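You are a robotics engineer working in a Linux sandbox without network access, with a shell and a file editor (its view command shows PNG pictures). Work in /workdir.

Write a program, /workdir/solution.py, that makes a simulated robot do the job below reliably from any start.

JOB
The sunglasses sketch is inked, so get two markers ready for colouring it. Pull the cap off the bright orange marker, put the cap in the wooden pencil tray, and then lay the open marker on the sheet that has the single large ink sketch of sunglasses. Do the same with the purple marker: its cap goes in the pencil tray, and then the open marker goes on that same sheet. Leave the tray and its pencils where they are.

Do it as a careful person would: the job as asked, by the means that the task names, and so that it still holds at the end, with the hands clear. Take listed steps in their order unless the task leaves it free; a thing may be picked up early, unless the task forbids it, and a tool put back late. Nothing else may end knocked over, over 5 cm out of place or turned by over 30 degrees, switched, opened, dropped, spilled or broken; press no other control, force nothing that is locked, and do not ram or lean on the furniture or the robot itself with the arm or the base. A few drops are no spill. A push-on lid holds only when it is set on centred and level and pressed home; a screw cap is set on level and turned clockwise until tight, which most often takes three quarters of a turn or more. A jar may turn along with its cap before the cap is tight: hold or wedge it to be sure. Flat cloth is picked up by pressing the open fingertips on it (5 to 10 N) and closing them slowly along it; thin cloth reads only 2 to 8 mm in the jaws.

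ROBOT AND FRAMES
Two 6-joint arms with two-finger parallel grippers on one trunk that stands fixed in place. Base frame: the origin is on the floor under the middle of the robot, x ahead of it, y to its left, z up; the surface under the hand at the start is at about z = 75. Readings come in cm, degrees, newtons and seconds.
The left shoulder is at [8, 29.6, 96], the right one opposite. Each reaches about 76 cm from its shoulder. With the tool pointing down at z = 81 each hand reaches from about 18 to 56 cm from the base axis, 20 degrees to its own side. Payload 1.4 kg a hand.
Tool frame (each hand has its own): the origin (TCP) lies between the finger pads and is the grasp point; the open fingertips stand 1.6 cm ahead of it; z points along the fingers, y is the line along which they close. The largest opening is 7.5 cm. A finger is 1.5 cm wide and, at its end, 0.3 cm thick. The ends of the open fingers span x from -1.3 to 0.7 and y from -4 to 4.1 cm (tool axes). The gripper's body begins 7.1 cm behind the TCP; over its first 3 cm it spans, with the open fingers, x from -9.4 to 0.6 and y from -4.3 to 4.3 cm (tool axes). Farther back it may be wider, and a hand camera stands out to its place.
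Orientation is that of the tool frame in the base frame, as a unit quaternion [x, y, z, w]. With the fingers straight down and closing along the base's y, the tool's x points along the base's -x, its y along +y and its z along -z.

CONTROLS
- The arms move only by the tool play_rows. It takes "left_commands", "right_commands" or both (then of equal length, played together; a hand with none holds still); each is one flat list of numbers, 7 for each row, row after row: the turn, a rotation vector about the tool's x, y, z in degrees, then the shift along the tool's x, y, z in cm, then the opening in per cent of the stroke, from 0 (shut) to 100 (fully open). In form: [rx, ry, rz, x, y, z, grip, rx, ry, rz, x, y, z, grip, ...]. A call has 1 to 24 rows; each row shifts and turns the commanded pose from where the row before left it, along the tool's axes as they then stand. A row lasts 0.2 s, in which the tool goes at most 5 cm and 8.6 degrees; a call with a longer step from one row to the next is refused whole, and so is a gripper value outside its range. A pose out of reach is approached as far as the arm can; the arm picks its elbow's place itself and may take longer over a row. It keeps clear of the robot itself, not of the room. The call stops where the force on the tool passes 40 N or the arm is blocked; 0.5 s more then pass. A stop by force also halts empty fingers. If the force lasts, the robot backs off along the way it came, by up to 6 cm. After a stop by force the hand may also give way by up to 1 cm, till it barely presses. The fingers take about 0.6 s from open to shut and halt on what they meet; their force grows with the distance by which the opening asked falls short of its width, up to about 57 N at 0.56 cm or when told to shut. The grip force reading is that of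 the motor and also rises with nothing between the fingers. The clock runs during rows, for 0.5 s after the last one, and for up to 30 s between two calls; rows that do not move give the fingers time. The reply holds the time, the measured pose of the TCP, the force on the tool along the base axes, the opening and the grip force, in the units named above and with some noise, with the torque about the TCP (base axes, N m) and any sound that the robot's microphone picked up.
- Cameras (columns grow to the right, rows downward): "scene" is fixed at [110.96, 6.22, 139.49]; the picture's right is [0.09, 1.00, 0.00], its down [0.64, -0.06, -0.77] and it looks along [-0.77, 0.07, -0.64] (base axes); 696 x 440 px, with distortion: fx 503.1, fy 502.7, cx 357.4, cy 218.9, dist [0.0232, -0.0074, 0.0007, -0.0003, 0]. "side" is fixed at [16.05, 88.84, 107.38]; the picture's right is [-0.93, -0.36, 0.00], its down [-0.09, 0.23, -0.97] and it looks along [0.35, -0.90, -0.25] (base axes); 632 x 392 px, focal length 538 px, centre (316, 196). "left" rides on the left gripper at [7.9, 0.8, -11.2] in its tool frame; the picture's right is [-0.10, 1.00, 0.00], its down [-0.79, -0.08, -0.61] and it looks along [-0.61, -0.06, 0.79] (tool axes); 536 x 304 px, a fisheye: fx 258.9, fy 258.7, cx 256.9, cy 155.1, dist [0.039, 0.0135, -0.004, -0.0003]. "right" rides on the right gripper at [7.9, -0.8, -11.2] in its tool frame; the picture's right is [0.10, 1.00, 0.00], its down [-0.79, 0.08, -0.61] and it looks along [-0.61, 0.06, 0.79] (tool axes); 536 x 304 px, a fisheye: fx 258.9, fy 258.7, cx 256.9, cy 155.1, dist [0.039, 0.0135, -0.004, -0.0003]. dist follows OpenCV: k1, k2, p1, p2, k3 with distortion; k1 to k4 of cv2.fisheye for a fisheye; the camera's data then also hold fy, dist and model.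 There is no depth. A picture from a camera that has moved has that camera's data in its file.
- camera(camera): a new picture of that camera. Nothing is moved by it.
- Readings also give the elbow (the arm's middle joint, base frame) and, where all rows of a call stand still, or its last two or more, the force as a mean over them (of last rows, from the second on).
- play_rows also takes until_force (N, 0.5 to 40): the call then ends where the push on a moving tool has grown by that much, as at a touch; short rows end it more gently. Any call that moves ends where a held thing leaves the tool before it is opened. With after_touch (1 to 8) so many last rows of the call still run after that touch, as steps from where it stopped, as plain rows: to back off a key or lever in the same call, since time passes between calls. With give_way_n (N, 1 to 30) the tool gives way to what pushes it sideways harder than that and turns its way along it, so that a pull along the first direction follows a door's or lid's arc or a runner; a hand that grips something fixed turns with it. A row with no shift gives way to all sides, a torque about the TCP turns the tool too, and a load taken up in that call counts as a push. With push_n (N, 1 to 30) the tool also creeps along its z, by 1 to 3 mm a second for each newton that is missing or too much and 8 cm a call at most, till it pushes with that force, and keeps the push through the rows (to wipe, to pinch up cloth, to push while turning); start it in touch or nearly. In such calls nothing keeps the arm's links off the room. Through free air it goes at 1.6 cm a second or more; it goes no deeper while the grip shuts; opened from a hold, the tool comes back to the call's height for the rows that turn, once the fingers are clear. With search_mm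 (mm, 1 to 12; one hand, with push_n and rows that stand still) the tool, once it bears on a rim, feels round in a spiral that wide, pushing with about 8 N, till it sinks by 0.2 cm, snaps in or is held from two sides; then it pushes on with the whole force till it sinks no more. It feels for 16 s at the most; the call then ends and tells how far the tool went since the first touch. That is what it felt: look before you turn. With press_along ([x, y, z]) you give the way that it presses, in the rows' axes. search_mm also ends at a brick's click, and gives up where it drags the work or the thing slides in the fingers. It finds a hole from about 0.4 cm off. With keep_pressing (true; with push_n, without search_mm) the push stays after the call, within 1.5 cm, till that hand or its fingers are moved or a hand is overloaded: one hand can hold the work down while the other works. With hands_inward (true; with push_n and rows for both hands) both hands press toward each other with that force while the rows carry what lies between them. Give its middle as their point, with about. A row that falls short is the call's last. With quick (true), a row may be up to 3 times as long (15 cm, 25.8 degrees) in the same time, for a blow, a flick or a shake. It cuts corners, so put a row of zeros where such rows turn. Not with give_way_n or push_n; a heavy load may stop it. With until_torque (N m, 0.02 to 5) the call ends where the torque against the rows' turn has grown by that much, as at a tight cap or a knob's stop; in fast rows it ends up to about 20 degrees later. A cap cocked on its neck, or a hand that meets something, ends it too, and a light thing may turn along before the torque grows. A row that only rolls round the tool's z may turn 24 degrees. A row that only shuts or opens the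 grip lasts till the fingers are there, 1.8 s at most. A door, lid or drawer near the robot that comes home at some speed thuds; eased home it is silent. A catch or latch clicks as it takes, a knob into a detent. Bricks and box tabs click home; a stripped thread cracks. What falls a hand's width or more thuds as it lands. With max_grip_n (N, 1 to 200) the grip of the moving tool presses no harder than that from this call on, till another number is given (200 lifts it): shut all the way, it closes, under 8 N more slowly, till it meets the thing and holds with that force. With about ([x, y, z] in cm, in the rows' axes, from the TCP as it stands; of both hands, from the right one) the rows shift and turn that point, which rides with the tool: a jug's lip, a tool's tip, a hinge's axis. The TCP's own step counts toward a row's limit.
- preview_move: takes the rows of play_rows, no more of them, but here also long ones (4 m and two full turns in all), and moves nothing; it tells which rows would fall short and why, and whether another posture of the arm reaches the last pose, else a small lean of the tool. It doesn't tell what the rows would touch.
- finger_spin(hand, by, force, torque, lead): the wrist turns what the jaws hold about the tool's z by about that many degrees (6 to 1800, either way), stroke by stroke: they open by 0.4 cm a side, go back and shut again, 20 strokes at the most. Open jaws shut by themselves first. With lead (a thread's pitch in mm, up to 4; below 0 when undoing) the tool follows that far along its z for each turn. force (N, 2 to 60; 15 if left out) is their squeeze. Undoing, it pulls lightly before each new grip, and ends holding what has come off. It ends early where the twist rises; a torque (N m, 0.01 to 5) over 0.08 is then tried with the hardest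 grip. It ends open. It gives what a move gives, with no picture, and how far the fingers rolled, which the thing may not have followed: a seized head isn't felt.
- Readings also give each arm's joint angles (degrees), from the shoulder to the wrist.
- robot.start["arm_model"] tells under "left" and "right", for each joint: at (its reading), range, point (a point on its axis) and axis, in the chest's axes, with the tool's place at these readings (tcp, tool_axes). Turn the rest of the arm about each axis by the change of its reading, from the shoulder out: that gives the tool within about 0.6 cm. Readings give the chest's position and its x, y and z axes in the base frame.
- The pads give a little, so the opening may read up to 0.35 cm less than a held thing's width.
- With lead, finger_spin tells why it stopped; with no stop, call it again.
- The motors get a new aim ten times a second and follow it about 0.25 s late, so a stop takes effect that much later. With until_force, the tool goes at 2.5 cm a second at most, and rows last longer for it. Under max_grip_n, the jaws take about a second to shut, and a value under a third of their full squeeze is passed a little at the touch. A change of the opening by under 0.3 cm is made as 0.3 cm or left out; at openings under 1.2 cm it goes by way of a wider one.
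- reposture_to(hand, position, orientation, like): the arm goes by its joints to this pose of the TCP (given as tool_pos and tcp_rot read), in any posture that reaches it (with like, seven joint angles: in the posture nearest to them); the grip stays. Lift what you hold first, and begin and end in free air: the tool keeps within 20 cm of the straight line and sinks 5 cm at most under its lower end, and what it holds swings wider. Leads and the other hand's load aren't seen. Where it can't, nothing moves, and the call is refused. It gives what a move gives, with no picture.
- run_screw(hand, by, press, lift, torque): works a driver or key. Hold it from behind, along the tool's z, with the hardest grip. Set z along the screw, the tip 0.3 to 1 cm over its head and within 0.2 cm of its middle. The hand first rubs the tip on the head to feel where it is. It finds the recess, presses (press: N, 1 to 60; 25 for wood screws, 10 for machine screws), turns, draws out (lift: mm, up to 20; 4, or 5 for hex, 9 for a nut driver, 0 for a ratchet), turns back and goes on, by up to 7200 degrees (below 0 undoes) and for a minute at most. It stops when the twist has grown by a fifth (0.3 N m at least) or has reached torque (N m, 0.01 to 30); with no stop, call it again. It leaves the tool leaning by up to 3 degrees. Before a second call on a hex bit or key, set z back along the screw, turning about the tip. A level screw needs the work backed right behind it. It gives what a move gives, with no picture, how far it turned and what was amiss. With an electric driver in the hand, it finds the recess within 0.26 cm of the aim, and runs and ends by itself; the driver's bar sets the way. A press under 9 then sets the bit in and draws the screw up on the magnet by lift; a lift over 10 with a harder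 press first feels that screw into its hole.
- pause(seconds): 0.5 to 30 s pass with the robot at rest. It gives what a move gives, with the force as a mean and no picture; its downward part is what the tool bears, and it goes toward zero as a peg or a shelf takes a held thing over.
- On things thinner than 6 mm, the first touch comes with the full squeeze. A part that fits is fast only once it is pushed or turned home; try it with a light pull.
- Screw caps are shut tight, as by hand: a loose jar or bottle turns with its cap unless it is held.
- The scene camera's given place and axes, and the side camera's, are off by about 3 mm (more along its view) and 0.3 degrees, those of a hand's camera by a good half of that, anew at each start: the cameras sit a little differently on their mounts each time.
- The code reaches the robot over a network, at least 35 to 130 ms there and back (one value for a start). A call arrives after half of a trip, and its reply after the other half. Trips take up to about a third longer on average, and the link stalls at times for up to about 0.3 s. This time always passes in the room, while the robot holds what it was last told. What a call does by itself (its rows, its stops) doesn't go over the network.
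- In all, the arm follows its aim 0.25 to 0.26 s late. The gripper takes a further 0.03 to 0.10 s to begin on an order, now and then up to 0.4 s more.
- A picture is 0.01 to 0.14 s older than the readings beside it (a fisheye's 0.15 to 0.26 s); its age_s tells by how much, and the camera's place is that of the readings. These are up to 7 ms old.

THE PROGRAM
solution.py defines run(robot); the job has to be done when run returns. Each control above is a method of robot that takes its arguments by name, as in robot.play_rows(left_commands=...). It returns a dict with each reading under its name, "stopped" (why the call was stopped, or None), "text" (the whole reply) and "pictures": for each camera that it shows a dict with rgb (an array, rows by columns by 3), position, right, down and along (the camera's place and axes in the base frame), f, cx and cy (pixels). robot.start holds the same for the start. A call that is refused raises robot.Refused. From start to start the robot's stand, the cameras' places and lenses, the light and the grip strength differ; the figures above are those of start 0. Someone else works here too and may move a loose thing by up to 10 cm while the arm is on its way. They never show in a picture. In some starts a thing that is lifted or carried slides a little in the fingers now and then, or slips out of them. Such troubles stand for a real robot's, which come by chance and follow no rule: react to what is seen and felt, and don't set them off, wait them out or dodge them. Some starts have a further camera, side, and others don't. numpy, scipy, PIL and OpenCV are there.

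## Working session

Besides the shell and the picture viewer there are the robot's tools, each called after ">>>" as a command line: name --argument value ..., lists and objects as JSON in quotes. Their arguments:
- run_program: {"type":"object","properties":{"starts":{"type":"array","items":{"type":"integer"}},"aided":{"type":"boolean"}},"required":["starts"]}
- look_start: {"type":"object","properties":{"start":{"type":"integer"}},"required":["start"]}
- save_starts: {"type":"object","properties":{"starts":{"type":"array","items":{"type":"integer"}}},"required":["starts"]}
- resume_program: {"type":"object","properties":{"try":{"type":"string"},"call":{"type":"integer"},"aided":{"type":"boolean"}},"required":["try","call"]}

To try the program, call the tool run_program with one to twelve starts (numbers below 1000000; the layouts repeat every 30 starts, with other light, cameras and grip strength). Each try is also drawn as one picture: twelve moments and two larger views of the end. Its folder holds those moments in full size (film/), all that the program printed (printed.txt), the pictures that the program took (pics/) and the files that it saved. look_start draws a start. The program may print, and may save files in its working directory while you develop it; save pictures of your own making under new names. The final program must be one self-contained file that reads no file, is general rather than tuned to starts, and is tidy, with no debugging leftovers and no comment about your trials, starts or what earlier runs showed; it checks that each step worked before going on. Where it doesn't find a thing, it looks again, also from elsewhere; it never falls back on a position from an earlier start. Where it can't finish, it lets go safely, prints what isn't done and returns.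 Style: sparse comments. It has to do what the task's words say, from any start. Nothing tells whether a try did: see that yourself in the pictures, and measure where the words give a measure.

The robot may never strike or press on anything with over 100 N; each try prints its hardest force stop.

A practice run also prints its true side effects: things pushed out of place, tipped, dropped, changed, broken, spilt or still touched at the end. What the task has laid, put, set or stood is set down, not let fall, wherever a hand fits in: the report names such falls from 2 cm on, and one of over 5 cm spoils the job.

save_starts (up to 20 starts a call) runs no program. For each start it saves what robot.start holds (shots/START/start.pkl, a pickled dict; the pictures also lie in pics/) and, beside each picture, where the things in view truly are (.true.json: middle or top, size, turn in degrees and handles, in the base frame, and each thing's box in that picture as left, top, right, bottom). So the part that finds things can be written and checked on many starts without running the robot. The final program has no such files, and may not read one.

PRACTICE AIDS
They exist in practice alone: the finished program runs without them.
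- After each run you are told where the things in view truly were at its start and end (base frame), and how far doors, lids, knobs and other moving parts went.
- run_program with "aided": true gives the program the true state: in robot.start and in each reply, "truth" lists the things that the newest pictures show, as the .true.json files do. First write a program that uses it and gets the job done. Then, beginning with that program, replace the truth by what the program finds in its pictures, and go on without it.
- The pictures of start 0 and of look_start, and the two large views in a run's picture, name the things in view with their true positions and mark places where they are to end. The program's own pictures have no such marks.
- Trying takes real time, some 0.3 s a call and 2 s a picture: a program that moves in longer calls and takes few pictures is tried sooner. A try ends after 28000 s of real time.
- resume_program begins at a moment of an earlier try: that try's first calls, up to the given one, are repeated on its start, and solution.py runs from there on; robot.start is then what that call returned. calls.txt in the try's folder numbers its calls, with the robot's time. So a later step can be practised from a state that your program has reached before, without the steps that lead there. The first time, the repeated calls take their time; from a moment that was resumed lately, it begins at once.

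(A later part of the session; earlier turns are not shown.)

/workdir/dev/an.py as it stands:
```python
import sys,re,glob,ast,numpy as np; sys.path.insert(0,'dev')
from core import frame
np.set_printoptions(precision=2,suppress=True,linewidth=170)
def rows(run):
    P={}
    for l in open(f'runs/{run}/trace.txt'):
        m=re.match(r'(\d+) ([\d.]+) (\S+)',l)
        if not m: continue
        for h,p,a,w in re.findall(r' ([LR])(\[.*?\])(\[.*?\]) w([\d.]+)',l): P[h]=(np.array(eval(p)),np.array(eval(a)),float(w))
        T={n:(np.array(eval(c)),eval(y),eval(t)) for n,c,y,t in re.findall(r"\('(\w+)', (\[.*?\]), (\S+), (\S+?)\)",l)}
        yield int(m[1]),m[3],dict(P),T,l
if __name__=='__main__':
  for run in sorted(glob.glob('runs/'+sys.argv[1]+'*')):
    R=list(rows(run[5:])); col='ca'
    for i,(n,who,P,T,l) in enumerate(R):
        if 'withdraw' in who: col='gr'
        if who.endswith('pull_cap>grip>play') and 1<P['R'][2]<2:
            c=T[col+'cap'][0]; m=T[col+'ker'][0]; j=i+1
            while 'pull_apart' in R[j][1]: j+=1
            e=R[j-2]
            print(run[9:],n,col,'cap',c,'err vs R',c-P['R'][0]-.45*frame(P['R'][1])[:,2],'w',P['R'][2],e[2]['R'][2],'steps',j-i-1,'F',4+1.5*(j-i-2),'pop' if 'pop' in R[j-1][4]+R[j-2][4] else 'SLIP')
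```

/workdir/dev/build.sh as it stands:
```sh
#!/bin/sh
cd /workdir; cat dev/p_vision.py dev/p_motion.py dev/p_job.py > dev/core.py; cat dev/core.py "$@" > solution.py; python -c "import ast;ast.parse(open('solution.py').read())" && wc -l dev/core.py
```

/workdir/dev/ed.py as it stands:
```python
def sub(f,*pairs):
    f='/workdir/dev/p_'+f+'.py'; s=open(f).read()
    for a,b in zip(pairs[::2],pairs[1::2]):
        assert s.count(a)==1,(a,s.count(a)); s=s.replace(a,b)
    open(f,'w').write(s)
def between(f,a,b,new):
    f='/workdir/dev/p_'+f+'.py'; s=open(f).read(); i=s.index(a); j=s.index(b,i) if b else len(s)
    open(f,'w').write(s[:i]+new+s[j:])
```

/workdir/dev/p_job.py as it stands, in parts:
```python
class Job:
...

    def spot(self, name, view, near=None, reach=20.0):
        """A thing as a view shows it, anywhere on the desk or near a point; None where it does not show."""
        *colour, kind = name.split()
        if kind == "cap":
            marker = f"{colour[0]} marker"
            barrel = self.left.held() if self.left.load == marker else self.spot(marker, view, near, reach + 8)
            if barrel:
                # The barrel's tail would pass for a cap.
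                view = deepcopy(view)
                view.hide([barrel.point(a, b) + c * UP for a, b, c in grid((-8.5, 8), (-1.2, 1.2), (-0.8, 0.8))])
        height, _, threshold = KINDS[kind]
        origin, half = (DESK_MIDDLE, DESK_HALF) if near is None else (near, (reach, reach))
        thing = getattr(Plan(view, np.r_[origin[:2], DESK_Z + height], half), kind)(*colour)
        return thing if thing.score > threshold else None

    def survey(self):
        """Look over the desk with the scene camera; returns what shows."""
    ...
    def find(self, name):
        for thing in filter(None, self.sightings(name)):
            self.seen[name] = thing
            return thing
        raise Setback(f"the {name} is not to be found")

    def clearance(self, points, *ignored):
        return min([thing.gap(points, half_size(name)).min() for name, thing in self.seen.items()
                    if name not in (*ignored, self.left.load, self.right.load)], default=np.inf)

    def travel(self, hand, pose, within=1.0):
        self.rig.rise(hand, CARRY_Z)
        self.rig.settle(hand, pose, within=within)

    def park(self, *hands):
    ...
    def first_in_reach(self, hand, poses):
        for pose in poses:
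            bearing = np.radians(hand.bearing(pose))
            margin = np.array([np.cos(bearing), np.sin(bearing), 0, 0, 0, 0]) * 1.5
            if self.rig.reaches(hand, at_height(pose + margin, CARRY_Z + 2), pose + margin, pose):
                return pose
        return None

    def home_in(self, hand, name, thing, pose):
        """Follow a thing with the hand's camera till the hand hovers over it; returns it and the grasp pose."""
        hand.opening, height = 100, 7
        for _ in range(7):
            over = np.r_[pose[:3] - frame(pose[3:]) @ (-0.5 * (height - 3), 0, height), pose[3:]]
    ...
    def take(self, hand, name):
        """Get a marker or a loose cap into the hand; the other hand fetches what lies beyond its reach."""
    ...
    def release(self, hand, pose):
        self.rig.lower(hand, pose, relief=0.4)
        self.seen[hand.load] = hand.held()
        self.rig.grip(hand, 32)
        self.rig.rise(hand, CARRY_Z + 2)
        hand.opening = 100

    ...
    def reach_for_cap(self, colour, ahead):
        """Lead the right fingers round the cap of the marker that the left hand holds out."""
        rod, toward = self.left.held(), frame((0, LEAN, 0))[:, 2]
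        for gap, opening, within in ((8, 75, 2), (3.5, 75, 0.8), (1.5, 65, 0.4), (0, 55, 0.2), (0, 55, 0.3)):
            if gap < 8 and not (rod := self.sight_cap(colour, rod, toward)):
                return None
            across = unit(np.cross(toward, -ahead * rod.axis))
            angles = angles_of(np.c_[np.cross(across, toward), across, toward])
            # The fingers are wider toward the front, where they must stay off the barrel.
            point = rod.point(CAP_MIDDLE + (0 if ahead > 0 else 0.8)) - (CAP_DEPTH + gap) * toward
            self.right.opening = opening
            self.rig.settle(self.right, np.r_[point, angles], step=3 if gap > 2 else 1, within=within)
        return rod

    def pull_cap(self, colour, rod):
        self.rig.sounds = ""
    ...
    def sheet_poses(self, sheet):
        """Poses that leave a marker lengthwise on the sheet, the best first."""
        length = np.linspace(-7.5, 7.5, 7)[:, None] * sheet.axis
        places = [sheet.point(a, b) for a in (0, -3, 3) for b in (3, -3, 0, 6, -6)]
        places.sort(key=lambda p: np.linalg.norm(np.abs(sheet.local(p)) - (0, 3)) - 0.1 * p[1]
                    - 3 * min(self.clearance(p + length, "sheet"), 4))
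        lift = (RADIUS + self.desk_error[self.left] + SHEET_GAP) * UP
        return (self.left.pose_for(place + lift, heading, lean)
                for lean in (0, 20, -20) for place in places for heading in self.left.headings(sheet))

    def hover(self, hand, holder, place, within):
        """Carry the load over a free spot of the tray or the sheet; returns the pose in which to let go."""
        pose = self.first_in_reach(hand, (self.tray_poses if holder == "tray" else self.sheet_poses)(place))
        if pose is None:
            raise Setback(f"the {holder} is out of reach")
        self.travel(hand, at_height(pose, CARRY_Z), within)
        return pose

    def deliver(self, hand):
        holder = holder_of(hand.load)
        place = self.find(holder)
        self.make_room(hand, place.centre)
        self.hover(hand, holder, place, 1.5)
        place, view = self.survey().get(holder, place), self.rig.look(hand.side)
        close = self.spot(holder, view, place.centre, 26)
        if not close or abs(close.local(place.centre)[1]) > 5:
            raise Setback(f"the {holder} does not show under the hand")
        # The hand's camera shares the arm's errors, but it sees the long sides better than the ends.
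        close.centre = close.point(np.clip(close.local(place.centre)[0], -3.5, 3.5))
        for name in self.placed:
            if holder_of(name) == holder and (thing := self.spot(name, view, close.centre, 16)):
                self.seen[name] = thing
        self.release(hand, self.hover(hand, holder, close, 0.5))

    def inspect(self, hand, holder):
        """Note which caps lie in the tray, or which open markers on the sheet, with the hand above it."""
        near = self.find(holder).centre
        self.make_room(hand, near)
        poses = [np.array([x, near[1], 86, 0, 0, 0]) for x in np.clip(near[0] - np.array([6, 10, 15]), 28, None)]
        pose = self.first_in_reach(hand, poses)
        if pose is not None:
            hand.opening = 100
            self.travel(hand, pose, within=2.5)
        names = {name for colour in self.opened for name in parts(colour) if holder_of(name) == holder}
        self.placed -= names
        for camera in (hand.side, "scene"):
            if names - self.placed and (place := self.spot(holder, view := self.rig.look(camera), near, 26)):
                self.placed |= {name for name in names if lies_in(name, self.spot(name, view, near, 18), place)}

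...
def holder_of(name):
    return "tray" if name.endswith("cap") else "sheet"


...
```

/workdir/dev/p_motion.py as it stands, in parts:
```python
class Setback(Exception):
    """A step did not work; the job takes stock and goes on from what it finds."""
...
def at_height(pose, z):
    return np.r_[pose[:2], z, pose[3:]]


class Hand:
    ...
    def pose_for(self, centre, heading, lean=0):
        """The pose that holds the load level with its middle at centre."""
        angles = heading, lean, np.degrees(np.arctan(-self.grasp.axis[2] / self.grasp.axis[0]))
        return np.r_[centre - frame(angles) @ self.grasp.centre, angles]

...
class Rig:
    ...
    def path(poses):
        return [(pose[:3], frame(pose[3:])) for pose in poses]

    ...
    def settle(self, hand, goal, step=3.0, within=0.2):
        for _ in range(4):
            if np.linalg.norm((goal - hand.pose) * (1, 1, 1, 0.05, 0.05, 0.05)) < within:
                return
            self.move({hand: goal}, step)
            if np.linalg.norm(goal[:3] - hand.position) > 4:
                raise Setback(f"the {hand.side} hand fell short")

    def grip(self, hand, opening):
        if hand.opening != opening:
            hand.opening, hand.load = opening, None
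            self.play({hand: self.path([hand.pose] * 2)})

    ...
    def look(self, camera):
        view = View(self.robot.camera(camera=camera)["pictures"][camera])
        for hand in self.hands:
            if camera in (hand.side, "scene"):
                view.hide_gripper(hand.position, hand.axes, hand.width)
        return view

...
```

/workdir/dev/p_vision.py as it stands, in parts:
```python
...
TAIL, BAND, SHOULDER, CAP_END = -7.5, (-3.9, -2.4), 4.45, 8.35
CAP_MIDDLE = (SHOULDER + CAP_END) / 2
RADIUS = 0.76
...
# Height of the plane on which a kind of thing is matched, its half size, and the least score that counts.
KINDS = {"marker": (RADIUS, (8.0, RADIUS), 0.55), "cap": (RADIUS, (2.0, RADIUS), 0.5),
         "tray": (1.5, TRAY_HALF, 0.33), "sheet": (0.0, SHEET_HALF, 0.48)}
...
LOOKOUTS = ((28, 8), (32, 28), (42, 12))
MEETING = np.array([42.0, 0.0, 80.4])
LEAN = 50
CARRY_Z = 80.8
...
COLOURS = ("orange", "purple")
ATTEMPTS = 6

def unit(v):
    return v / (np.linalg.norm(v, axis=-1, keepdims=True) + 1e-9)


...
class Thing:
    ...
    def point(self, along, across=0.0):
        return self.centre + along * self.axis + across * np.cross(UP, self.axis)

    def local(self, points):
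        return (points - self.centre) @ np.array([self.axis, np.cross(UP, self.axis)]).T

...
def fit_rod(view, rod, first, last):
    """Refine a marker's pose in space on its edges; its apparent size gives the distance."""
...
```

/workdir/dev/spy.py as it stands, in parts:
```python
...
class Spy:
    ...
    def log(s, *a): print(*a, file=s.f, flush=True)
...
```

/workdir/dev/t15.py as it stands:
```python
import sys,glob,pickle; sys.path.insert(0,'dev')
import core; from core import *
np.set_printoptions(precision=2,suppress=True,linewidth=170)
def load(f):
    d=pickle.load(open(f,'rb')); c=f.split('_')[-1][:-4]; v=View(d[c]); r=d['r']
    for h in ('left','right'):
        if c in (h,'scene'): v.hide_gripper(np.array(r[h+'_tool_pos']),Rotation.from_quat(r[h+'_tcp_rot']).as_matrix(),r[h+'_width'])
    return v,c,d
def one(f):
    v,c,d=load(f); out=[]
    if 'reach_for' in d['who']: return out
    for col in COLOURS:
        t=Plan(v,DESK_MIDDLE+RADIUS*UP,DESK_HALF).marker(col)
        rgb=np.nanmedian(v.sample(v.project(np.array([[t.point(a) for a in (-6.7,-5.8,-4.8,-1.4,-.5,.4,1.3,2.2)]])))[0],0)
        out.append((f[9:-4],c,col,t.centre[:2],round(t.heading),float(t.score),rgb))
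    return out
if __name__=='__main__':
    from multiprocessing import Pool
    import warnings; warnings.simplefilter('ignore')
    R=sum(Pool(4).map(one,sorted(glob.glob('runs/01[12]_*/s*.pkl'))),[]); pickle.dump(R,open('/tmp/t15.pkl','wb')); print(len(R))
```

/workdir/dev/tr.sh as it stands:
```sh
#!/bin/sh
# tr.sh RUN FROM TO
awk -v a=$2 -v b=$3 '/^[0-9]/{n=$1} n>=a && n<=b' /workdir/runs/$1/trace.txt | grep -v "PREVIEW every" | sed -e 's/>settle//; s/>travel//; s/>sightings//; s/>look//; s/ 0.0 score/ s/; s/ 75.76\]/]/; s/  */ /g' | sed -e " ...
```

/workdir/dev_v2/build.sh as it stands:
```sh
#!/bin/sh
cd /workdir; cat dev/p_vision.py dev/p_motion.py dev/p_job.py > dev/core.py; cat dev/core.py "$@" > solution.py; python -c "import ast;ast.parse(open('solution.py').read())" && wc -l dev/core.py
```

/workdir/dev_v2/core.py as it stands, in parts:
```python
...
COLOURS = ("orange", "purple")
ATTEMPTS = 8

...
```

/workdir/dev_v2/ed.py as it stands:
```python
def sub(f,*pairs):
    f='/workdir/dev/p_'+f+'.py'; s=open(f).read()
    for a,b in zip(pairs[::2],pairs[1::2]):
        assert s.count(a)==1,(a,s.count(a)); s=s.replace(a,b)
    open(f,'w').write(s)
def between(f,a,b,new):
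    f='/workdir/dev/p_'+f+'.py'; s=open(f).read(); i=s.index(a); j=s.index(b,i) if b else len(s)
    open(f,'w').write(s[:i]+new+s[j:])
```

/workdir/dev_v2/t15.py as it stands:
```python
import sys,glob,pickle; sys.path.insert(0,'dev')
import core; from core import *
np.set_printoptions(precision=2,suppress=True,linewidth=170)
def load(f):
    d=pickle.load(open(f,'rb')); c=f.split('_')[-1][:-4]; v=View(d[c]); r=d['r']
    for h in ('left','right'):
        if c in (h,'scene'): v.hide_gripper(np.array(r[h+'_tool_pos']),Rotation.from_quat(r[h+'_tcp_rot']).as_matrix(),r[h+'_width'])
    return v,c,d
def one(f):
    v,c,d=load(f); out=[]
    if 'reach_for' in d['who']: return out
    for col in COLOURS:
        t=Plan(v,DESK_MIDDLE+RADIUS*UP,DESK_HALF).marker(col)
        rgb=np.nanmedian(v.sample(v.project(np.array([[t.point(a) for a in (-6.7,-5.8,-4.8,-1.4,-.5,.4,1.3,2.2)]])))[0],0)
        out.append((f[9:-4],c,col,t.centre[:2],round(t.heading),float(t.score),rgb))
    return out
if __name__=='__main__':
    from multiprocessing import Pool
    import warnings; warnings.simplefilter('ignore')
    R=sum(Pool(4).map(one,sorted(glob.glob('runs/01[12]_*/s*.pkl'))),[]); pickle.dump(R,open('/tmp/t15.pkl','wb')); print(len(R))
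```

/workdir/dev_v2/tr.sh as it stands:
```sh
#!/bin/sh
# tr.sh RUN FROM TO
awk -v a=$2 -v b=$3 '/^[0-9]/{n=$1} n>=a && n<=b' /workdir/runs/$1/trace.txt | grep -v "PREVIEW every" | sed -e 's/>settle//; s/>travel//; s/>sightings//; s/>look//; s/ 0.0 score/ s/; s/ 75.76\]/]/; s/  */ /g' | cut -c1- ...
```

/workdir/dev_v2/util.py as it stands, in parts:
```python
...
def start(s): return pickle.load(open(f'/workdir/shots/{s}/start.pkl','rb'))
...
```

```bash
cd /workdir && cat > dev/t16.py <<'E'
import sys; sys.path.insert(0,'dev')
from t15 import *
import warnings; warnings.simplefilter('ignore')
from an import rows
for run in sorted(glob.glob('runs/'+sys.argv[1]+'*')):
    R=list(rows(run[5:])); wd=[n for n,w,*_ in R if 'withdraw' in w][0]; out=[]
    for f in sorted(glob.glob(run+'/s*_left.pkl')):
        v,c,d=load(f); r=d['r']; n=int(f[-12:-9])
        if not 1<r['left_width']<1.7: continue
        col='ca' if n<wd else 'gr'
        p=np.array(r['left_tool_pos']); A=Rotation.from_quat(r['left_tcp_rot']).as_matrix()
        ax=-A[:,0]*(1 if col=='ca' else -1); ax[2]=0; ax=unit(ax)
        rod=fit_rod(v,Thing(p+.84*A[:,2]+ax*(2 if col=='ca' else 1),ax),TAIL,SHOULDER-.5)
        a=rod.axis@A; g=(rod.point(-2 if col=='ca' else -1)-p)@A
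        T=[x for x in R if x[0]<n][-1][3][col+'ker']
        out.append(f"{n}{col} {np.degrees(np.arctan(a[2]/a[0])):.1f}° x{g[0]:.1f} z{g[2]:.1f} s{rod.score:.2f} T{T[2]}")
    print(run[9:],' | '.join(out[:2]+out[2:4]))
E
python dev/t16.py 013
```

```text
start13 20ca -15.0° x-0.1 z1.0 s0.68 T90 | 138ca -14.9° x-0.2 z1.0 s0.66 T94 | 170gr -9.6° x-1.5 z1.6 s0.63 T90 | 221gr -8.5° x-2.2 z2.5 s0.67 T89
start15 17ca 2.3° x0.5 z0.9 s1.00 T90 | 70ca 1.4° x0.4 z1.1 s0.98 T90 | 101gr -3.9° x0.9 z0.3 s1.00 T90 | 128gr -3.3° x0.9 z0.4 s1.00 T91
start21 17ca 2.9° x0.7 z0.5 s1.00 T90 | 68ca 2.7° x0.6 z0.6 s0.97 T90 | 98gr -2.7° x1.1 z-0.0 s1.00 T90 | 169gr -5.0° x1.7 z-0.7 s0.97 T90
start22 17ca 2.4° x0.3 z0.7 s0.97 T90 | 85ca 2.9° x0.2 z0.8 s0.97 T90 | 114gr -4.3° x1.1 z0.0 s1.00 T90 | 164gr 2.7° x0.9 z0.4 s1.00 T90
start23 17ca -1.0° x0.8 z0.5 s0.80 T90 | 65ca 2.7° x0.7 z0.8 s0.96 T89 | 97gr -2.3° x1.1 z0.0 s1.00 T90 | 145gr 0.8° x0.7 z0.6 s1.00 T90
start24 17ca 1.2° x0.6 z0.5 s1.00 T90 | 65ca 1.3° x0.5 z0.6 s0.95 T92 | 101gr -4.7° x1.2 z-0.1 s1.00 T90 | 149gr -2.9° x0.7 z0.5 s0.99 T90
start25 17ca 0.6° x0.4 z1.3 s1.00 T90 | 70ca 1.3° x0.3 z1.4 s0.98 T89 | 100gr -4.4° x0.8 z0.6 s1.00 T90 | 148gr -2.2° x0.2 z1.3 s1.00 T91
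start26 17ca 0.9° x0.1 z1.2 s1.00 T90 | 66ca 1.7° x-0.0 z1.3 s0.97 T90 | 97gr -4.8° x0.8 z0.5 s1.00 T90 | 147gr -12.8° x-0.0 z-0.1 s0.87 T96
```

```bash
cd /workdir && python - <<'E'
import sys; sys.path.insert(0,'dev')
from ed import *
sub('vision','ATTEMPTS = 6','ATTEMPTS = 8','42.0, 0.0, 80.4','42.0, 0.0, 80.8')
sub('job','''                return None
            across = unit''','''                return None
            if gap > 2 and (low := MEETING[2] - rod.point(CAP_MIDDLE)[2]) > 1:
                # The lower right finger needs room above the desk.
                self.rig.settle(self.left, at_height(self.left.pose, self.left.position[2] + low), within=0.5)
                rod.centre[2] += low
            across = unit''',
'''step=3 if gap > 2 else 1, within=within)
''','''step=3 if gap > 2 else 1, within=within)
            if np.linalg.norm(point - self.right.position) > within + 0.8:
                raise Setback(f"the right hand is held up on its way to the {colour} cap")
''',
'def spot(self, name, view, near=None, reach=20.0):','def spot(self, name, view, near=None, reach=20.0, strictness=1.0):',
'thing.score > threshold else None','thing.score > strictness * threshold else None')
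between('job','        place, view = self.survey().get(holder, place)','    def inspect','''        far, view = self.survey().get(holder), self.rig.look(hand.side)
        place = far or place
        close = self.spot(holder, view, place.centre, 26, strictness=0.7)
        if close and abs(close.local(place.centre)[1]) < 5 and abs(close.axis @ place.axis) > 0.97:
            # The hand's camera shares the arm's errors, but it sees the long sides better than the ends.
            place = Thing(close.point(np.clip(close.local(place.centre)[0], -3.5, 3.5)), close.axis)
        elif not far:
            raise Setback(f"the {holder} does not show under the hand")
        for name in self.placed:
            if holder_of(name) == holder and (thing := self.spot(name, view, place.centre, 16)):
                self.seen[name] = thing
        self.release(hand, self.hover(hand, holder, place, 0.5))

''')
E
for r in runs/013_*; do echo -n "$(basename $r) "; grep -A1 -E "CAM (left|right) put_away>(deliver|inspect)>look" $r/trace.txt | grep -oE "(tray|sheet) .*score [0-9.]+" | awk '{printf "%s%s ", substr($1,1,1), $NF}'; echo -n " | "; grep -A8 -E "CAM right put_away>inspect>look" $r/trace.txt | grep -oE " cap .*score [0-9.]+" | awk '{printf "%s%s ", substr($2,1,1), $NF}';  echo -n " | "; grep -A4 -E "CAM left put_away>(deliver|inspect)>look" $r/trace.txt | grep -oE "  marker .*score [0-9.]+" | awk '{printf "%s%s ", substr($2,1,1), $NF}'; echo; done; dev/tr.sh 013_start24 144 152
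```

```text
013_start13 t0.47 t0.88 s0.59 s0.61 t0.45 t0.82 s0.45 s0.45 s0.45 s0.46 s0.46 s0.45 s0.61 s0.57 s0.58  | o0.78 o0.84 o0.83 p0.99  | o0.99 p0.24 o0.99 o0.78 p0.61 o0.99 
013_start15 t0.44 t0.72 s0.56 s0.69 t0.42 t0.7 s0.55 s0.67  | o0.79 o0.54 p0.98 o0.83  | o1.0 o0.7 o1.0 p0.97 
013_start21 t0.45 t0.65 s0.58 s0.7 t0.44 t0.61 s0.57 s0.64  | o0.86 o0.88 p0.98 o0.79  | o1.0 o0.78 o0.99 p0.98 
013_start22 t0.43 t0.76 s0.59 s0.69 t0.43 t0.73 s0.56 s0.68  | o0.87 o0.86 o0.89 p0.99  | o1.0 o0.78 o1.0 p0.98 
013_start23 t0.46 t0.86 s0.52 s0.72 t0.42 t0.81 s0.59 s0.71  | o0.84 o0.5 o0.84 p0.99  | o1.0 o0.68 o0.99 p0.98 
013_start24 t0.45 t0.9 s0.54 s0.72 t0.41 t0.82 s0.57 s0.72  | o0.86 o0.87 p0.99 o0.86  | o0.99 o0.7 o0.93 p0.98 
013_start25 t0.46 t0.82 s0.55 s0.67 t0.43 t0.75 s0.57 s0.64  | o0.86 o0.77 o0.82 p0.98  | o0.93 o0.78 o0.93 p0.98 
013_start26 t0.46 t0.88 s0.63 s0.68 t0.42 t0.78 s0.57 s0.69  | o0.86 o0.75 o0.79 p0.98  | o1.0 o0.78 o0.93 p0.97 
144 CAM scene put_away>deliver>find>survey
 tray [ 43.25 -18.18 76.5 ] 1.2 s 0.64
 sheet [43.34 24.26 75. ] 27.8 s 0.78
 marker orange [39.98 25.37] 33.1 s 0.97
 cap purple [ 46.65 -19.6 ] -1.9 s 0.95
 marker orange [39.98 25.37] 33.1 s 0.97
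 cap orange [ 40.25 -19.45 ] 0.0 s 0.87
145 142.2 put_away>deliver>make_room>park R[30.23, -35.99, 91.92][0, 0, 0] w7.51 F[2, 0, 0]
147 144.0 put_away>deliver>hover L[45.39, 22.15, 80.79][28, 0, 0] w1.42 F[0, 1, 1]
148 CAM scene put_away>deliver>survey
 tray [ 43.26 -18.18 76.5 ] 1.2 s 0.66
 sheet [43.38 24.47 75. ] 26.4 s 0.76
 marker orange [53.21 37.88] -49.3 s 0.56
 cap purple [ 46.65 -19.6 ] -1.9 s 0.93
 marker orange [53.21 37.88] -49.3 s 0.56
 cap orange [ 40.25 -19.45 ] 0.0 s 0.85
149 CAM left put_away>deliver
 sheet [42.02 26.8 75. ] 24.6 s 0.57
 marker orange [39.56 27.16] 29.4 s 0.7
151 146.0 put_away>deliver>hover L[44.11, 24.6, 79.86][25, 1, -1] w1.42 F[4, -1, -2]
152 147.0 put_away>deliver>hover L[44.68, 24.58, 81.09][25, 0, 0] w1.42 F[3, 0, -1]
```

```bash
cd /workdir && python - <<'E'
import sys; sys.path.insert(0,'dev')
from ed import *
sub('vision','(8.0, RADIUS), 0.55)','(8.0, RADIUS), 0.62)')
sub('job','self.spot(name, view, place.centre, 16))','self.spot(name, view, place.centre, 16, strictness=0.8))',
'for b in (3, -3, 0, 6, -6)]','for b in (3.5, -3.5, 0, 6, -6)]','- (0, 3)) - 0.1','- (0, 3.5)) - 0.1')
E
cat > dev/inj_drop.py <<'E'


import random
def inject(spy, call, k, who):
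    if not hasattr(spy, 'plan'):
        random.seed(str(spy.start['left_tool_pos']))
        opts = [('right', 'part_hands', 0), ('right', 'part_hands', 1), ('right', 'deliver>hover', 0), ('left', 'part_hands', 0), ('left', 'deliver>hover', 0), ('left', 'reach_for_cap', 1), ('left', 'pull_apart', 3), ('left', 'deliver>survey', 1)]
        spy.plan = [list(random.choice(opts[:3])), list(random.choice(opts[3:]))]; random.shuffle(spy.plan); print('PLAN', spy.plan); spy.k = 0
    if 'withdraw' in who: spy.k = 1
    p = spy.plan[spy.k]
    if p[1] in who and call != 'preview_move' and 1 < spy.r[p[0] + '_width'] < 1.7:
        p[2] -= 1
        if p[2] == -1:
            spy.log('INJECT', p); spy.robot.play_rows(**{p[0] + '_commands': [0] * 6 + [45] + [0] * 6 + [45] + [0] * 6 + [45]}); spy.robot.play_rows(**{p[0] + '_commands': [0] * 7})
E
cat > dev/inj_scatter.py <<'E'


import random
_work = Job.work
def work(self):
    random.seed(str(self.left.position))
    for c in COLOURS:
        name = f"{c} marker"
        for _ in range(4):
            try:
                home = self.find(name).centre; self.take(self.left, name)
                while True:
                    a, r, h = random.uniform(0, 6.28), random.uniform(5, 10), random.uniform(-100, 70) * random.choice((0.3, 1))
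                    p = home + (r * np.cos(a), r * np.sin(a), self.desk_error[self.left] + 0.6)
                    line = np.linspace(-8.4, 8.4, 9)[:, None] * (np.cos(np.radians(h)), np.sin(np.radians(h)), 0)
                    if self.clearance(p + line, 'sheet') > 1.5 and (p + line)[:, 0].min() > 17 and (pose := self.first_in_reach(self.left, [self.left.pose_for(p, h)])) is not None: break
                self.travel(self.left, at_height(pose, CARRY_Z)); self.release(self.left, pose); self.park(self.left); print('SCATTER', c, p[:2].round(0), round(h)); break
            except Setback as e: print('pre', e); self.rig.grip(self.left, 44); self.park(self.left)
    self.seen = {}; self.desk_error = {h: 0.15 for h in self.rig.hands}
    si, stale = self.sightings, {f"{c} marker" for c in COLOURS}
    def sightings(name):
        for t in si(name):
            if t and name in stale:
                stale.remove(name); a = random.uniform(0, 6.28); t = Thing(t.centre + (7 * np.cos(a), 9 * np.sin(a), 0), np.array([np.sign(t.axis[0]), 0, 0.])); t.centre[0] = np.clip(t.centre[0], 30, 47); print('STALE', t.centre[:2].round(0))
            yield t
    self.sightings = sightings
    _work(self)
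Job.work = work
E
dev/build.sh dev/spy.py dev/inj_drop.py
```

```text
895 dev/core.py
```

>>> run_program --starts '[13,27,28,29,30,31]' --aided true

```text
start 13: the program crashed; ended at 0 s after 0 calls; force stops 0; side effects: none; picture: runs/014_start13/film.png
truly, at the start (base frame, cm): carrot orange marker middle [46.5, 6.0, 75.8], turned -90.0 degrees; pencil tray top [43.0, -18.0, 75.4], turned -90.0 degrees; sunglasses sketch middle [43.0, 25.0, 75.0], its own corners [[25.6, 28.2, 75.0], [35.5, 9.0, 75.0], [60.4, 21.8, 75.0], [50.5, 41.0, 75.0]], 100% lying open; grape purple marker middle [32.5, -3.0, 75.8], turned -90.0 degrees; grape purple marker cap middle [26.1, -3.0, 75.8], turned -90.0 degrees; green HB pencil middle [43.1, -15.9, 75.7], turned 90.0 degrees; pencil tray middle [43.0, -18.0, 75.8], turned -90.0 degrees; red 2B pencil middle [42.9, -18.0, 75.7], turned 90.0 degrees; white 2H pencil middle [42.7, -20.1, 75.7], turned 90.0 degrees; carrot orange marker cap middle [52.9, 6.0, 75.8], turned -90.0 degrees; black felt pen cap middle [63.6, -31.2, 75.7], turned -120.0 degrees
truly, at the end (base frame, cm): carrot orange marker middle [46.5, 6.0, 75.8], turned -90.0 degrees; pencil tray top [43.0, -18.0, 75.4], turned -90.0 degrees; sunglasses sketch middle [43.0, 25.0, 75.0], its own corners [[25.6, 28.2, 75.0], [35.5, 9.0, 75.0], [60.4, 21.8, 75.0], [50.5, 41.0, 75.0]], 100% lying open; grape purple marker middle [32.5, -3.0, 75.8], turned -90.0 degrees; grape purple marker cap middle [26.1, -3.0, 75.8], turned -90.0 degrees; green HB pencil middle [43.1, -15.9, 75.7], turned 90.0 degrees; pencil tray middle [43.0, -18.0, 75.8], turned -90.0 degrees; red 2B pencil middle [42.9, -18.0, 75.7], turned 90.0 degrees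; white 2H pencil middle [42.7, -20.1, 75.7], turned 90.0 degrees; carrot orange marker cap middle [52.9, 6.0, 75.8], turned -90.0 degrees; black felt pen cap middle [63.6, -31.2, 75.7], turned -120.0 degrees
Traceback (most recent call last):
  File "solution.py", line 940, in run
    _run(spy)
    ~~~~^^^^^
  File "solution.py", line 895, in run
    Job(robot).work()
    ~~~~~~~~~~~~~~~^^
  File "solution.py", line 864, in work
    self.persist(self.uncap, colour, until=lambda: colour in self.opened)
    ~~~~~~~~~~~~^^^^^^^^^^^^^^^^^^^^^^^^^^^^^^^^^^^^^^^^^^^^^^^^^^^^^^^^^
  File "solution.py", line 854, in persist
    step(*arguments)
    ~~~~^^^^^^^^^^^^
  File "solution.py", line 753, in uncap
    self.take(self.left, marker)
    ~~~~~~~~~^^^^^^^^^^^^^^^^^^^
  File "solution.py", line 655, in take
    for thing in filter(None, self.sightings(name)):
                 ~~~~~~^^^^^^^^^^^^^^^^^^^^^^^^^^^^
  File "solution.py", line 549, in sightings
    yield self.survey().get(name)
          ~~~~~~~~~~~^^
  File "solution.py", line 540, in survey
    view, found = self.rig.look("scene"), {}
                  ~~~~~~~~~~~~~^^^^^^^^^
  File "solution.py", line 480, in look
    view = View(self.robot.camera(camera=camera)["pictures"][camera])
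                ~~~~~~~~~~~~~~~~~^^^^^^^^^^^^^^^
  File "solution.py", line 912, in f
    if s.hook: k = s.hook(s, a, k, who) or k
                   ~~~~~~^^^^^^^^^^^^^^
  File "solution.py", line 951, in inject
    p = spy.plan[spy.k]
        ~~~~~~~~^^^^^^^
TypeError: 'function' object is not subscriptable

start 27: the program crashed; ended at 0 s after 0 calls; force stops 0; side effects: none; picture: runs/014_start27/film.png
truly, at the start (base frame, cm): carrot orange marker middle [46.5, 11.0, 75.8], turned -90.0 degrees; pencil tray top [43.0, -13.0, 75.4], turned -90.0 degrees; sunglasses sketch middle [43.0, 30.0, 75.0], its own corners [[25.6, 33.2, 75.0], [35.5, 14.0, 75.0], [60.4, 26.8, 75.0], [50.5, 46.0, 75.0]], 100% lying open; grape purple marker middle [32.5, 2.0, 75.8], turned -90.0 degrees; white 2H pencil middle [42.7, -15.1, 75.7], turned 90.0 degrees; red 2B pencil middle [42.9, -13.0, 75.7], turned 90.0 degrees; pencil tray middle [43.0, -13.0, 75.8], turned -90.0 degrees; green HB pencil middle [43.1, -10.9, 75.7], turned 90.0 degrees; carrot orange marker cap middle [52.9, 11.0, 75.8], turned -90.0 degrees; grape purple marker cap middle [26.1, 2.0, 75.8], turned -90.0 degrees; black felt pen cap middle [63.6, -26.2, 75.7], turned -120.0 degrees; eraser middle [58.0, -41.0, 75.6], turned -20.0 degrees; ruler roller middle [75.5, -15.8, 75.9], turned to 0.1 degrees (shut 0.0, open 360.0); rolling ruler middle [77.3, -14.8, 76.0], turned -61.0 degrees
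truly, at the end (base frame, cm): carrot orange marker middle [46.5, 11.0, 75.8], turned -90.0 degrees; pencil tray top [43.0, -13.0, 75.4], turned -90.0 degrees; sunglasses sketch middle [43.0, 30.0, 75.0], its own corners [[25.6, 33.2, 75.0], [35.5, 14.0, 75.0], [60.4, 26.8, 75.0], [50.5, 46.0, 75.0]], 100% lying open; grape purple marker middle [32.5, 2.0, 75.8], turned -90.0 degrees; white 2H pencil middle [42.7, -15.1, 75.7], turned 90.0 degrees; red 2B pencil middle [42.9, -13.0, 75.7], turned 90.0 degrees; pencil tray middle [43.0, -13.0, 75.8], turned -90.0 degrees; green HB pencil middle [43.1, -10.9, 75.7], turned 90.0 degrees; carrot orange marker cap middle [52.9, 11.0, 75.8], turned -90.0 degrees; grape purple marker cap middle [26.1, 2.0, 75.8], turned -90.0 degrees; black felt pen cap middle [63.6, -26.2, 75.7], turned -120.0 degrees; eraser middle [58.0, -41.0, 75.6], turned -20.0 degrees; ruler roller middle [75.5, -15.8, 75.9], turned to 0.1 degrees (shut 0.0, open 360.0); rolling ruler middle [77.3, -14.8, 76.0], turned -61.0 degrees
truly, parts that move: ruler roller turns from 0 (shut) to 360 (open) degrees: 0.1 at the start, 0.1 to 0.1 on the way, 0.1 at the end
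Traceback (most recent call last):
  File "solution.py", line 940, in run
    _run(spy)
    ~~~~^^^^^
  File "solution.py", line 895, in run
    Job(robot).work()
    ~~~~~~~~~~~~~~~^^
  File "solution.py", line 864, in work
    self.persist(self.uncap, colour, until=lambda: colour in self.opened)
    ~~~~~~~~~~~~^^^^^^^^^^^^^^^^^^^^^^^^^^^^^^^^^^^^^^^^^^^^^^^^^^^^^^^^^
  File "solution.py", line 854, in persist
    step(*arguments)
    ~~~~^^^^^^^^^^^^
  File "solution.py", line 753, in uncap
    self.take(self.left, marker)
    ~~~~~~~~~^^^^^^^^^^^^^^^^^^^
  File "solution.py", line 655, in take
    for thing in filter(None, self.sightings(name)):
                 ~~~~~~^^^^^^^^^^^^^^^^^^^^^^^^^^^^
  File "solution.py", line 549, in sightings
    yield self.survey().get(name)
          ~~~~~~~~~~~^^
  File "solution.py", line 540, in survey
    view, found = self.rig.look("scene"), {}
                  ~~~~~~~~~~~~~^^^^^^^^^
  File "solution.py", line 480, in look
    view = View(self.robot.camera(camera=camera)["pictures"][camera])
                ~~~~~~~~~~~~~~~~~^^^^^^^^^^^^^^^
  File "solution.py", line 912, in f
    if s.hook: k = s.hook(s, a, k, who) or k
                   ~~~~~~^^^^^^^^^^^^^^
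  File "solution.py", line 951, in inject
    p = spy.plan[spy.k]
        ~~~~~~~~^^^^^^^
TypeError: 'function' object is not subscriptable

start 28: the program crashed; ended at 0 s after 0 calls; force stops 0; side effects: none; picture: runs/014_start28/film.png
truly, at the start (base frame, cm): carrot orange marker middle [46.5, 11.0, 75.8], turned -90.0 degrees; pencil tray top [43.0, -13.0, 75.4], turned -90.0 degrees; sunglasses sketch middle [43.0, 30.0, 75.0], its own corners [[25.6, 33.2, 75.0], [35.5, 14.0, 75.0], [60.4, 26.8, 75.0], [50.5, 46.0, 75.0]], 100% lying open; grape purple marker middle [32.5, 2.0, 75.8], turned -90.0 degrees; grape purple marker cap middle [26.1, 2.0, 75.8], turned -90.0 degrees; red 2B pencil middle [42.9, -13.0, 75.7], turned 90.0 degrees; white 2H pencil middle [42.7, -15.1, 75.7], turned 90.0 degrees; pencil tray middle [43.0, -13.0, 75.8], turned -90.0 degrees; green HB pencil middle [43.1, -10.9, 75.7], turned 90.0 degrees; carrot orange marker cap middle [52.9, 11.0, 75.8], turned -90.0 degrees; black felt pen cap middle [63.6, -26.2, 75.7], turned -120.0 degrees
truly, at the end (base frame, cm): carrot orange marker middle [46.5, 11.0, 75.8], turned -90.0 degrees; pencil tray top [43.0, -13.0, 75.4], turned -90.0 degrees; sunglasses sketch middle [43.0, 30.0, 75.0], its own corners [[25.6, 33.2, 75.0], [35.5, 14.0, 75.0], [60.4, 26.8, 75.0], [50.5, 46.0, 75.0]], 100% lying open; grape purple marker middle [32.5, 2.0, 75.8], turned -90.0 degrees; grape purple marker cap middle [26.1, 2.0, 75.8], turned -90.0 degrees; red 2B pencil middle [42.9, -13.0, 75.7], turned 90.0 degrees; white 2H pencil middle [42.7, -15.1, 75.7], turned 90.0 degrees; pencil tray middle [43.0, -13.0, 75.8], turned -90.0 degrees; green HB pencil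 middle [43.1, -10.9, 75.7], turned 90.0 degrees; carrot orange marker cap middle [52.9, 11.0, 75.8], turned -90.0 degrees; black felt pen cap middle [63.6, -26.2, 75.7], turned -120.0 degrees
Traceback (most recent call last):
  File "solution.py", line 940, in run
    _run(spy)
    ~~~~^^^^^
  File "solution.py", line 895, in run
    Job(robot).work()
    ~~~~~~~~~~~~~~~^^
  File "solution.py", line 864, in work
    self.persist(self.uncap, colour, until=lambda: colour in self.opened)
    ~~~~~~~~~~~~^^^^^^^^^^^^^^^^^^^^^^^^^^^^^^^^^^^^^^^^^^^^^^^^^^^^^^^^^
  File "solution.py", line 854, in persist
    step(*arguments)
    ~~~~^^^^^^^^^^^^
  File "solution.py", line 753, in uncap
    self.take(self.left, marker)
    ~~~~~~~~~^^^^^^^^^^^^^^^^^^^
  File "solution.py", line 655, in take
    for thing in filter(None, self.sightings(name)):
                 ~~~~~~^^^^^^^^^^^^^^^^^^^^^^^^^^^^
  File "solution.py", line 549, in sightings
    yield self.survey().get(name)
          ~~~~~~~~~~~^^
  File "solution.py", line 540, in survey
    view, found = self.rig.look("scene"), {}
                  ~~~~~~~~~~~~~^^^^^^^^^
  File "solution.py", line 480, in look
    view = View(self.robot.camera(camera=camera)["pictures"][camera])
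                ~~~~~~~~~~~~~~~~~^^^^^^^^^^^^^^^
  File "solution.py", line 912, in f
    if s.hook: k = s.hook(s, a, k, who) or k
                   ~~~~~~^^^^^^^^^^^^^^
  File "solution.py", line 951, in inject
    p = spy.plan[spy.k]
        ~~~~~~~~^^^^^^^
TypeError: 'function' object is not subscriptable

start 29: the program crashed; ended at 0 s after 0 calls; force stops 0; side effects: none; picture: runs/014_start29/film.png
truly, at the start (base frame, cm): carrot orange marker middle [46.5, 11.0, 75.8], turned -90.0 degrees; pencil tray top [43.0, -13.0, 75.4], turned -90.0 degrees; sunglasses sketch middle [43.0, 30.0, 75.0], its own corners [[25.6, 33.2, 75.0], [35.5, 14.0, 75.0], [60.4, 26.8, 75.0], [50.5, 46.0, 75.0]], 100% lying open; grape purple marker middle [32.5, 2.0, 75.8], turned -90.0 degrees; green HB pencil middle [43.1, -10.9, 75.7], turned 90.0 degrees; pencil tray middle [43.0, -13.0, 75.8], turned -90.0 degrees; red 2B pencil middle [42.9, -13.0, 75.7], turned 90.0 degrees; white 2H pencil middle [42.7, -15.1, 75.7], turned 90.0 degrees; grape purple marker cap middle [26.1, 2.0, 75.8], turned -90.0 degrees; carrot orange marker cap middle [52.9, 11.0, 75.8], turned -90.0 degrees; black felt pen cap middle [63.6, -26.2, 75.7], turned -120.0 degrees; eraser middle [58.0, -41.0, 75.6], turned -20.0 degrees; blank sheet middle [63.4, 53.2, 75.0], its own corners [[60.4, 70.6, 75.0], [45.8, 54.7, 75.0], [66.3, 35.8, 75.0], [81.0, 51.7, 75.0]], 100% lying open
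truly, at the end (base frame, cm): carrot orange marker middle [46.5, 11.0, 75.8], turned -90.0 degrees; pencil tray top [43.0, -13.0, 75.4], turned -90.0 degrees; sunglasses sketch middle [43.0, 30.0, 75.0], its own corners [[25.6, 33.2, 75.0], [35.5, 14.0, 75.0], [60.4, 26.8, 75.0], [50.5, 46.0, 75.0]], 100% lying open; grape purple marker middle [32.5, 2.0, 75.8], turned -90.0 degrees; green HB pencil middle [43.1, -10.9, 75.7], turned 90.0 degrees; pencil tray middle [43.0, -13.0, 75.8], turned -90.0 degrees; red 2B pencil middle [42.9, -13.0, 75.7], turned 90.0 degrees; white 2H pencil middle [42.7, -15.1, 75.7], turned 90.0 degrees; grape purple marker cap middle [26.1, 2.0, 75.8], turned -90.0 degrees; carrot orange marker cap middle [52.9, 11.0, 75.8], turned -90.0 degrees; black felt pen cap middle [63.6, -26.2, 75.7], turned -120.0 degrees; eraser middle [58.0, -41.0, 75.6], turned -20.0 degrees; blank sheet middle [63.4, 53.2, 75.0], its own corners [[60.4, 70.6, 75.0], [45.8, 54.7, 75.0], [66.3, 35.8, 75.0], [81.0, 51.7, 75.0]], 100% lying open
Traceback (most recent call last):
  File "solution.py", line 940, in run
    _run(spy)
    ~~~~^^^^^
  File "solution.py", line 895, in run
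    Job(robot).work()
    ~~~~~~~~~~~~~~~^^
  File "solution.py", line 864, in work
    self.persist(self.uncap, colour, until=lambda: colour in self.opened)
    ~~~~~~~~~~~~^^^^^^^^^^^^^^^^^^^^^^^^^^^^^^^^^^^^^^^^^^^^^^^^^^^^^^^^^
  File "solution.py", line 854, in persist
    step(*arguments)
    ~~~~^^^^^^^^^^^^
  File "solution.py", line 753, in uncap
    self.take(self.left, marker)
    ~~~~~~~~~^^^^^^^^^^^^^^^^^^^
  File "solution.py", line 655, in take
    for thing in filter(None, self.sightings(name)):
                 ~~~~~~^^^^^^^^^^^^^^^^^^^^^^^^^^^^
  File "solution.py", line 549, in sightings
    yield self.survey().get(name)
          ~~~~~~~~~~~^^
  File "solution.py", line 540, in survey
    view, found = self.rig.look("scene"), {}
                  ~~~~~~~~~~~~~^^^^^^^^^
  File "solution.py", line 480, in look
    view = View(self.robot.camera(camera=camera)["pictures"][camera])
                ~~~~~~~~~~~~~~~~~^^^^^^^^^^^^^^^
  File "solution.py", line 912, in f
    if s.hook: k = s.hook(s, a, k, who) or k
                   ~~~~~~^^^^^^^^^^^^^^
  File "solution.py", line 951, in inject
    p = spy.plan[spy.k]
        ~~~~~~~~^^^^^^^
TypeError: 'function' object is not subscriptable

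start 30: the program crashed; ended at 0 s after 0 calls; force stops 0; side effects: none; picture: runs/014_start30/film.png
truly, at the start (base frame, cm): carrot orange marker middle [46.5, 16.0, 75.8], turned -90.0 degrees; pencil tray top [43.0, -8.0, 75.4], turned -90.0 degrees; sunglasses sketch middle [43.0, 35.0, 75.0], its own corners [[25.6, 38.2, 75.0], [35.5, 19.0, 75.0], [60.4, 31.8, 75.0], [50.5, 51.0, 75.0]], 100% lying open; grape purple marker middle [32.5, 7.0, 75.8], turned -90.0 degrees; white 2H pencil middle [42.7, -10.1, 75.7], turned 90.0 degrees; red 2B pencil middle [42.9, -8.0, 75.7], turned 90.0 degrees; pencil tray middle [43.0, -8.0, 75.8], turned -90.0 degrees; green HB pencil middle [43.1, -5.9, 75.7], turned 90.0 degrees; grape purple marker cap middle [26.1, 7.0, 75.8], turned -90.0 degrees; carrot orange marker cap middle [52.9, 16.0, 75.8], turned -90.0 degrees; black felt pen cap middle [63.6, -21.2, 75.7], turned -120.0 degrees; eraser middle [58.0, -36.0, 75.6], turned -20.0 degrees
truly, at the end (base frame, cm): carrot orange marker middle [46.5, 16.0, 75.8], turned -90.0 degrees; pencil tray top [43.0, -8.0, 75.4], turned -90.0 degrees; sunglasses sketch middle [43.0, 35.0, 75.0], its own corners [[25.6, 38.2, 75.0], [35.5, 19.0, 75.0], [60.4, 31.8, 75.0], [50.5, 51.0, 75.0]], 100% lying open; grape purple marker middle [32.5, 7.0, 75.8], turned -90.0 degrees; white 2H pencil middle [42.7, -10.1, 75.7], turned 90.0 degrees; red 2B pencil middle [42.9, -8.0, 75.7], turned 90.0 degrees; pencil tray middle [43.0, -8.0, 75.8], turned -90.0 degrees; green HB pencil middle [43.1, -5.9, 75.7], turned 90.0 degrees; grape purple marker cap middle [26.1, 7.0, 75.8], turned -90.0 degrees; carrot orange marker cap middle [52.9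, 16.0, 75.8], turned -90.0 degrees; black felt pen cap middle [63.6, -21.2, 75.7], turned -120.0 degrees; eraser middle [58.0, -36.0, 75.6], turned -20.0 degrees
Traceback (most recent call last):
  File "solution.py", line 940, in run
    _run(spy)
    ~~~~^^^^^
  File "solution.py", line 895, in run
    Job(robot).work()
    ~~~~~~~~~~~~~~~^^
  File "solution.py", line 864, in work
    self.persist(self.uncap, colour, until=lambda: colour in self.opened)
    ~~~~~~~~~~~~^^^^^^^^^^^^^^^^^^^^^^^^^^^^^^^^^^^^^^^^^^^^^^^^^^^^^^^^^
  File "solution.py", line 854, in persist
    step(*arguments)
    ~~~~^^^^^^^^^^^^
  File "solution.py", line 753, in uncap
    self.take(self.left, marker)
    ~~~~~~~~~^^^^^^^^^^^^^^^^^^^
  File "solution.py", line 655, in take
    for thing in filter(None, self.sightings(name)):
                 ~~~~~~^^^^^^^^^^^^^^^^^^^^^^^^^^^^
  File "solution.py", line 549, in sightings
    yield self.survey().get(name)
          ~~~~~~~~~~~^^
  File "solution.py", line 540, in survey
    view, found = self.rig.look("scene"), {}
                  ~~~~~~~~~~~~~^^^^^^^^^
  File "solution.py", line 480, in look
    view = View(self.robot.camera(camera=camera)["pictures"][camera])
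                ~~~~~~~~~~~~~~~~~^^^^^^^^^^^^^^^
  File "solution.py", line 912, in f
    if s.hook: k = s.hook(s, a, k, who) or k
                   ~~~~~~^^^^^^^^^^^^^^
  File "solution.py", line 951, in inject
    p = spy.plan[spy.k]
        ~~~~~~~~^^^^^^^
TypeError: 'function' object is not subscriptable

start 31: the program crashed; ended at 0 s after 0 calls; force stops 0; side effects: none; picture: runs/014_start31/film.png
truly, at the start (base frame, cm): carrot orange marker middle [46.5, 6.0, 75.8], turned -90.0 degrees; pencil tray top [43.0, -18.0, 75.4], turned -90.0 degrees; sunglasses sketch middle [43.0, 25.0, 75.0], its own corners [[25.6, 28.2, 75.0], [35.5, 9.0, 75.0], [60.4, 21.8, 75.0], [50.5, 41.0, 75.0]], 100% lying open; grape purple marker middle [32.5, -3.0, 75.8], turned -90.0 degrees; white 2H pencil middle [42.7, -20.1, 75.7], turned 90.0 degrees; red 2B pencil middle [42.9, -18.0, 75.7], turned 90.0 degrees; pencil tray middle [43.0, -18.0, 75.8], turned -90.0 degrees; green HB pencil middle [43.1, -15.9, 75.7], turned 90.0 degrees; grape purple marker cap middle [26.1, -3.0, 75.8], turned -90.0 degrees; carrot orange marker cap middle [52.9, 6.0, 75.8], turned -90.0 degrees; black felt pen cap middle [63.6, -31.2, 75.7], turned -120.0 degrees; eraser middle [58.0, -46.0, 75.6], turned -20.0 degrees; blank sheet middle [63.4, 48.2, 75.0], its own corners [[60.4, 65.6, 75.0], [45.8, 49.7, 75.0], [66.3, 30.8, 75.0], [81.0, 46.7, 75.0]], 100% lying open
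truly, at the end (base frame, cm): carrot orange marker middle [46.5, 6.0, 75.8], turned -90.0 degrees; pencil tray top [43.0, -18.0, 75.4], turned -90.0 degrees; sunglasses sketch middle [43.0, 25.0, 75.0], its own corners [[25.6, 28.2, 75.0], [35.5, 9.0, 75.0], [60.4, 21.8, 75.0], [50.5, 41.0, 75.0]], 100% lying open; grape purple marker middle [32.5, -3.0, 75.8], turned -90.0 degrees; white 2H pencil middle [42.7, -20.1, 75.7], turned 90.0 degrees; red 2B pencil middle [42.9, -18.0, 75.7], turned 90.0 degrees; pencil tray middle [43.0, -18.0, 75.8], turned -90.0 degrees; green HB pencil middle [43.1, -15.9, 75.7], turned 90.0 degrees; grape purple marker cap middle [26.1, -3.0, 75.8], turned -90.0 degrees; carrot orange marker cap middle [52.9, 6.0, 75.8], turned -90.0 degrees; black felt pen cap middle [63.6, -31.2, 75.7], turned -120.0 degrees; eraser middle [58.0, -46.0, 75.6], turned -20.0 degrees; blank sheet middle [63.4, 48.2, 75.0], its own corners [[60.4, 65.6, 75.0], [45.8, 49.7, 75.0], [66.3, 30.8, 75.0], [81.0, 46.7, 75.0]], 100% lying open
Traceback (most recent call last):
  File "solution.py", line 940, in run
    _run(spy)
    ~~~~^^^^^
  File "solution.py", line 895, in run
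    Job(robot).work()
    ~~~~~~~~~~~~~~~^^
  File "solution.py", line 864, in work
    self.persist(self.uncap, colour, until=lambda: colour in self.opened)
    ~~~~~~~~~~~~^^^^^^^^^^^^^^^^^^^^^^^^^^^^^^^^^^^^^^^^^^^^^^^^^^^^^^^^^
  File "solution.py", line 854, in persist
    step(*arguments)
    ~~~~^^^^^^^^^^^^
  File "solution.py", line 753, in uncap
    self.take(self.left, marker)
    ~~~~~~~~~^^^^^^^^^^^^^^^^^^^
  File "solution.py", line 655, in take
    for thing in filter(None, self.sightings(name)):
                 ~~~~~~^^^^^^^^^^^^^^^^^^^^^^^^^^^^
  File "solution.py", line 549, in sightings
    yield self.survey().get(name)
          ~~~~~~~~~~~^^
  File "solution.py", line 540, in survey
    view, found = self.rig.look("scene"), {}
                  ~~~~~~~~~~~~~^^^^^^^^^
  File "solution.py", line 480, in look
    view = View(self.robot.camera(camera=camera)["pictures"][camera])
                ~~~~~~~~~~~~~~~~~^^^^^^^^^^^^^^^
  File "solution.py", line 912, in f
    if s.hook: k = s.hook(s, a, k, who) or k
                   ~~~~~~^^^^^^^^^^^^^^
  File "solution.py", line 951, in inject
    p = spy.plan[spy.k]
        ~~~~~~~~^^^^^^^
TypeError: 'function' object is not subscriptable
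```

```bash
cd /workdir && rm -rf runs/014_*; sed -i "s/not hasattr(spy, 'plan')/'plan' not in vars(spy)/" dev/inj_drop.py && dev/build.sh dev/spy.py dev/inj_drop.py
```

```text
895 dev/core.py
```

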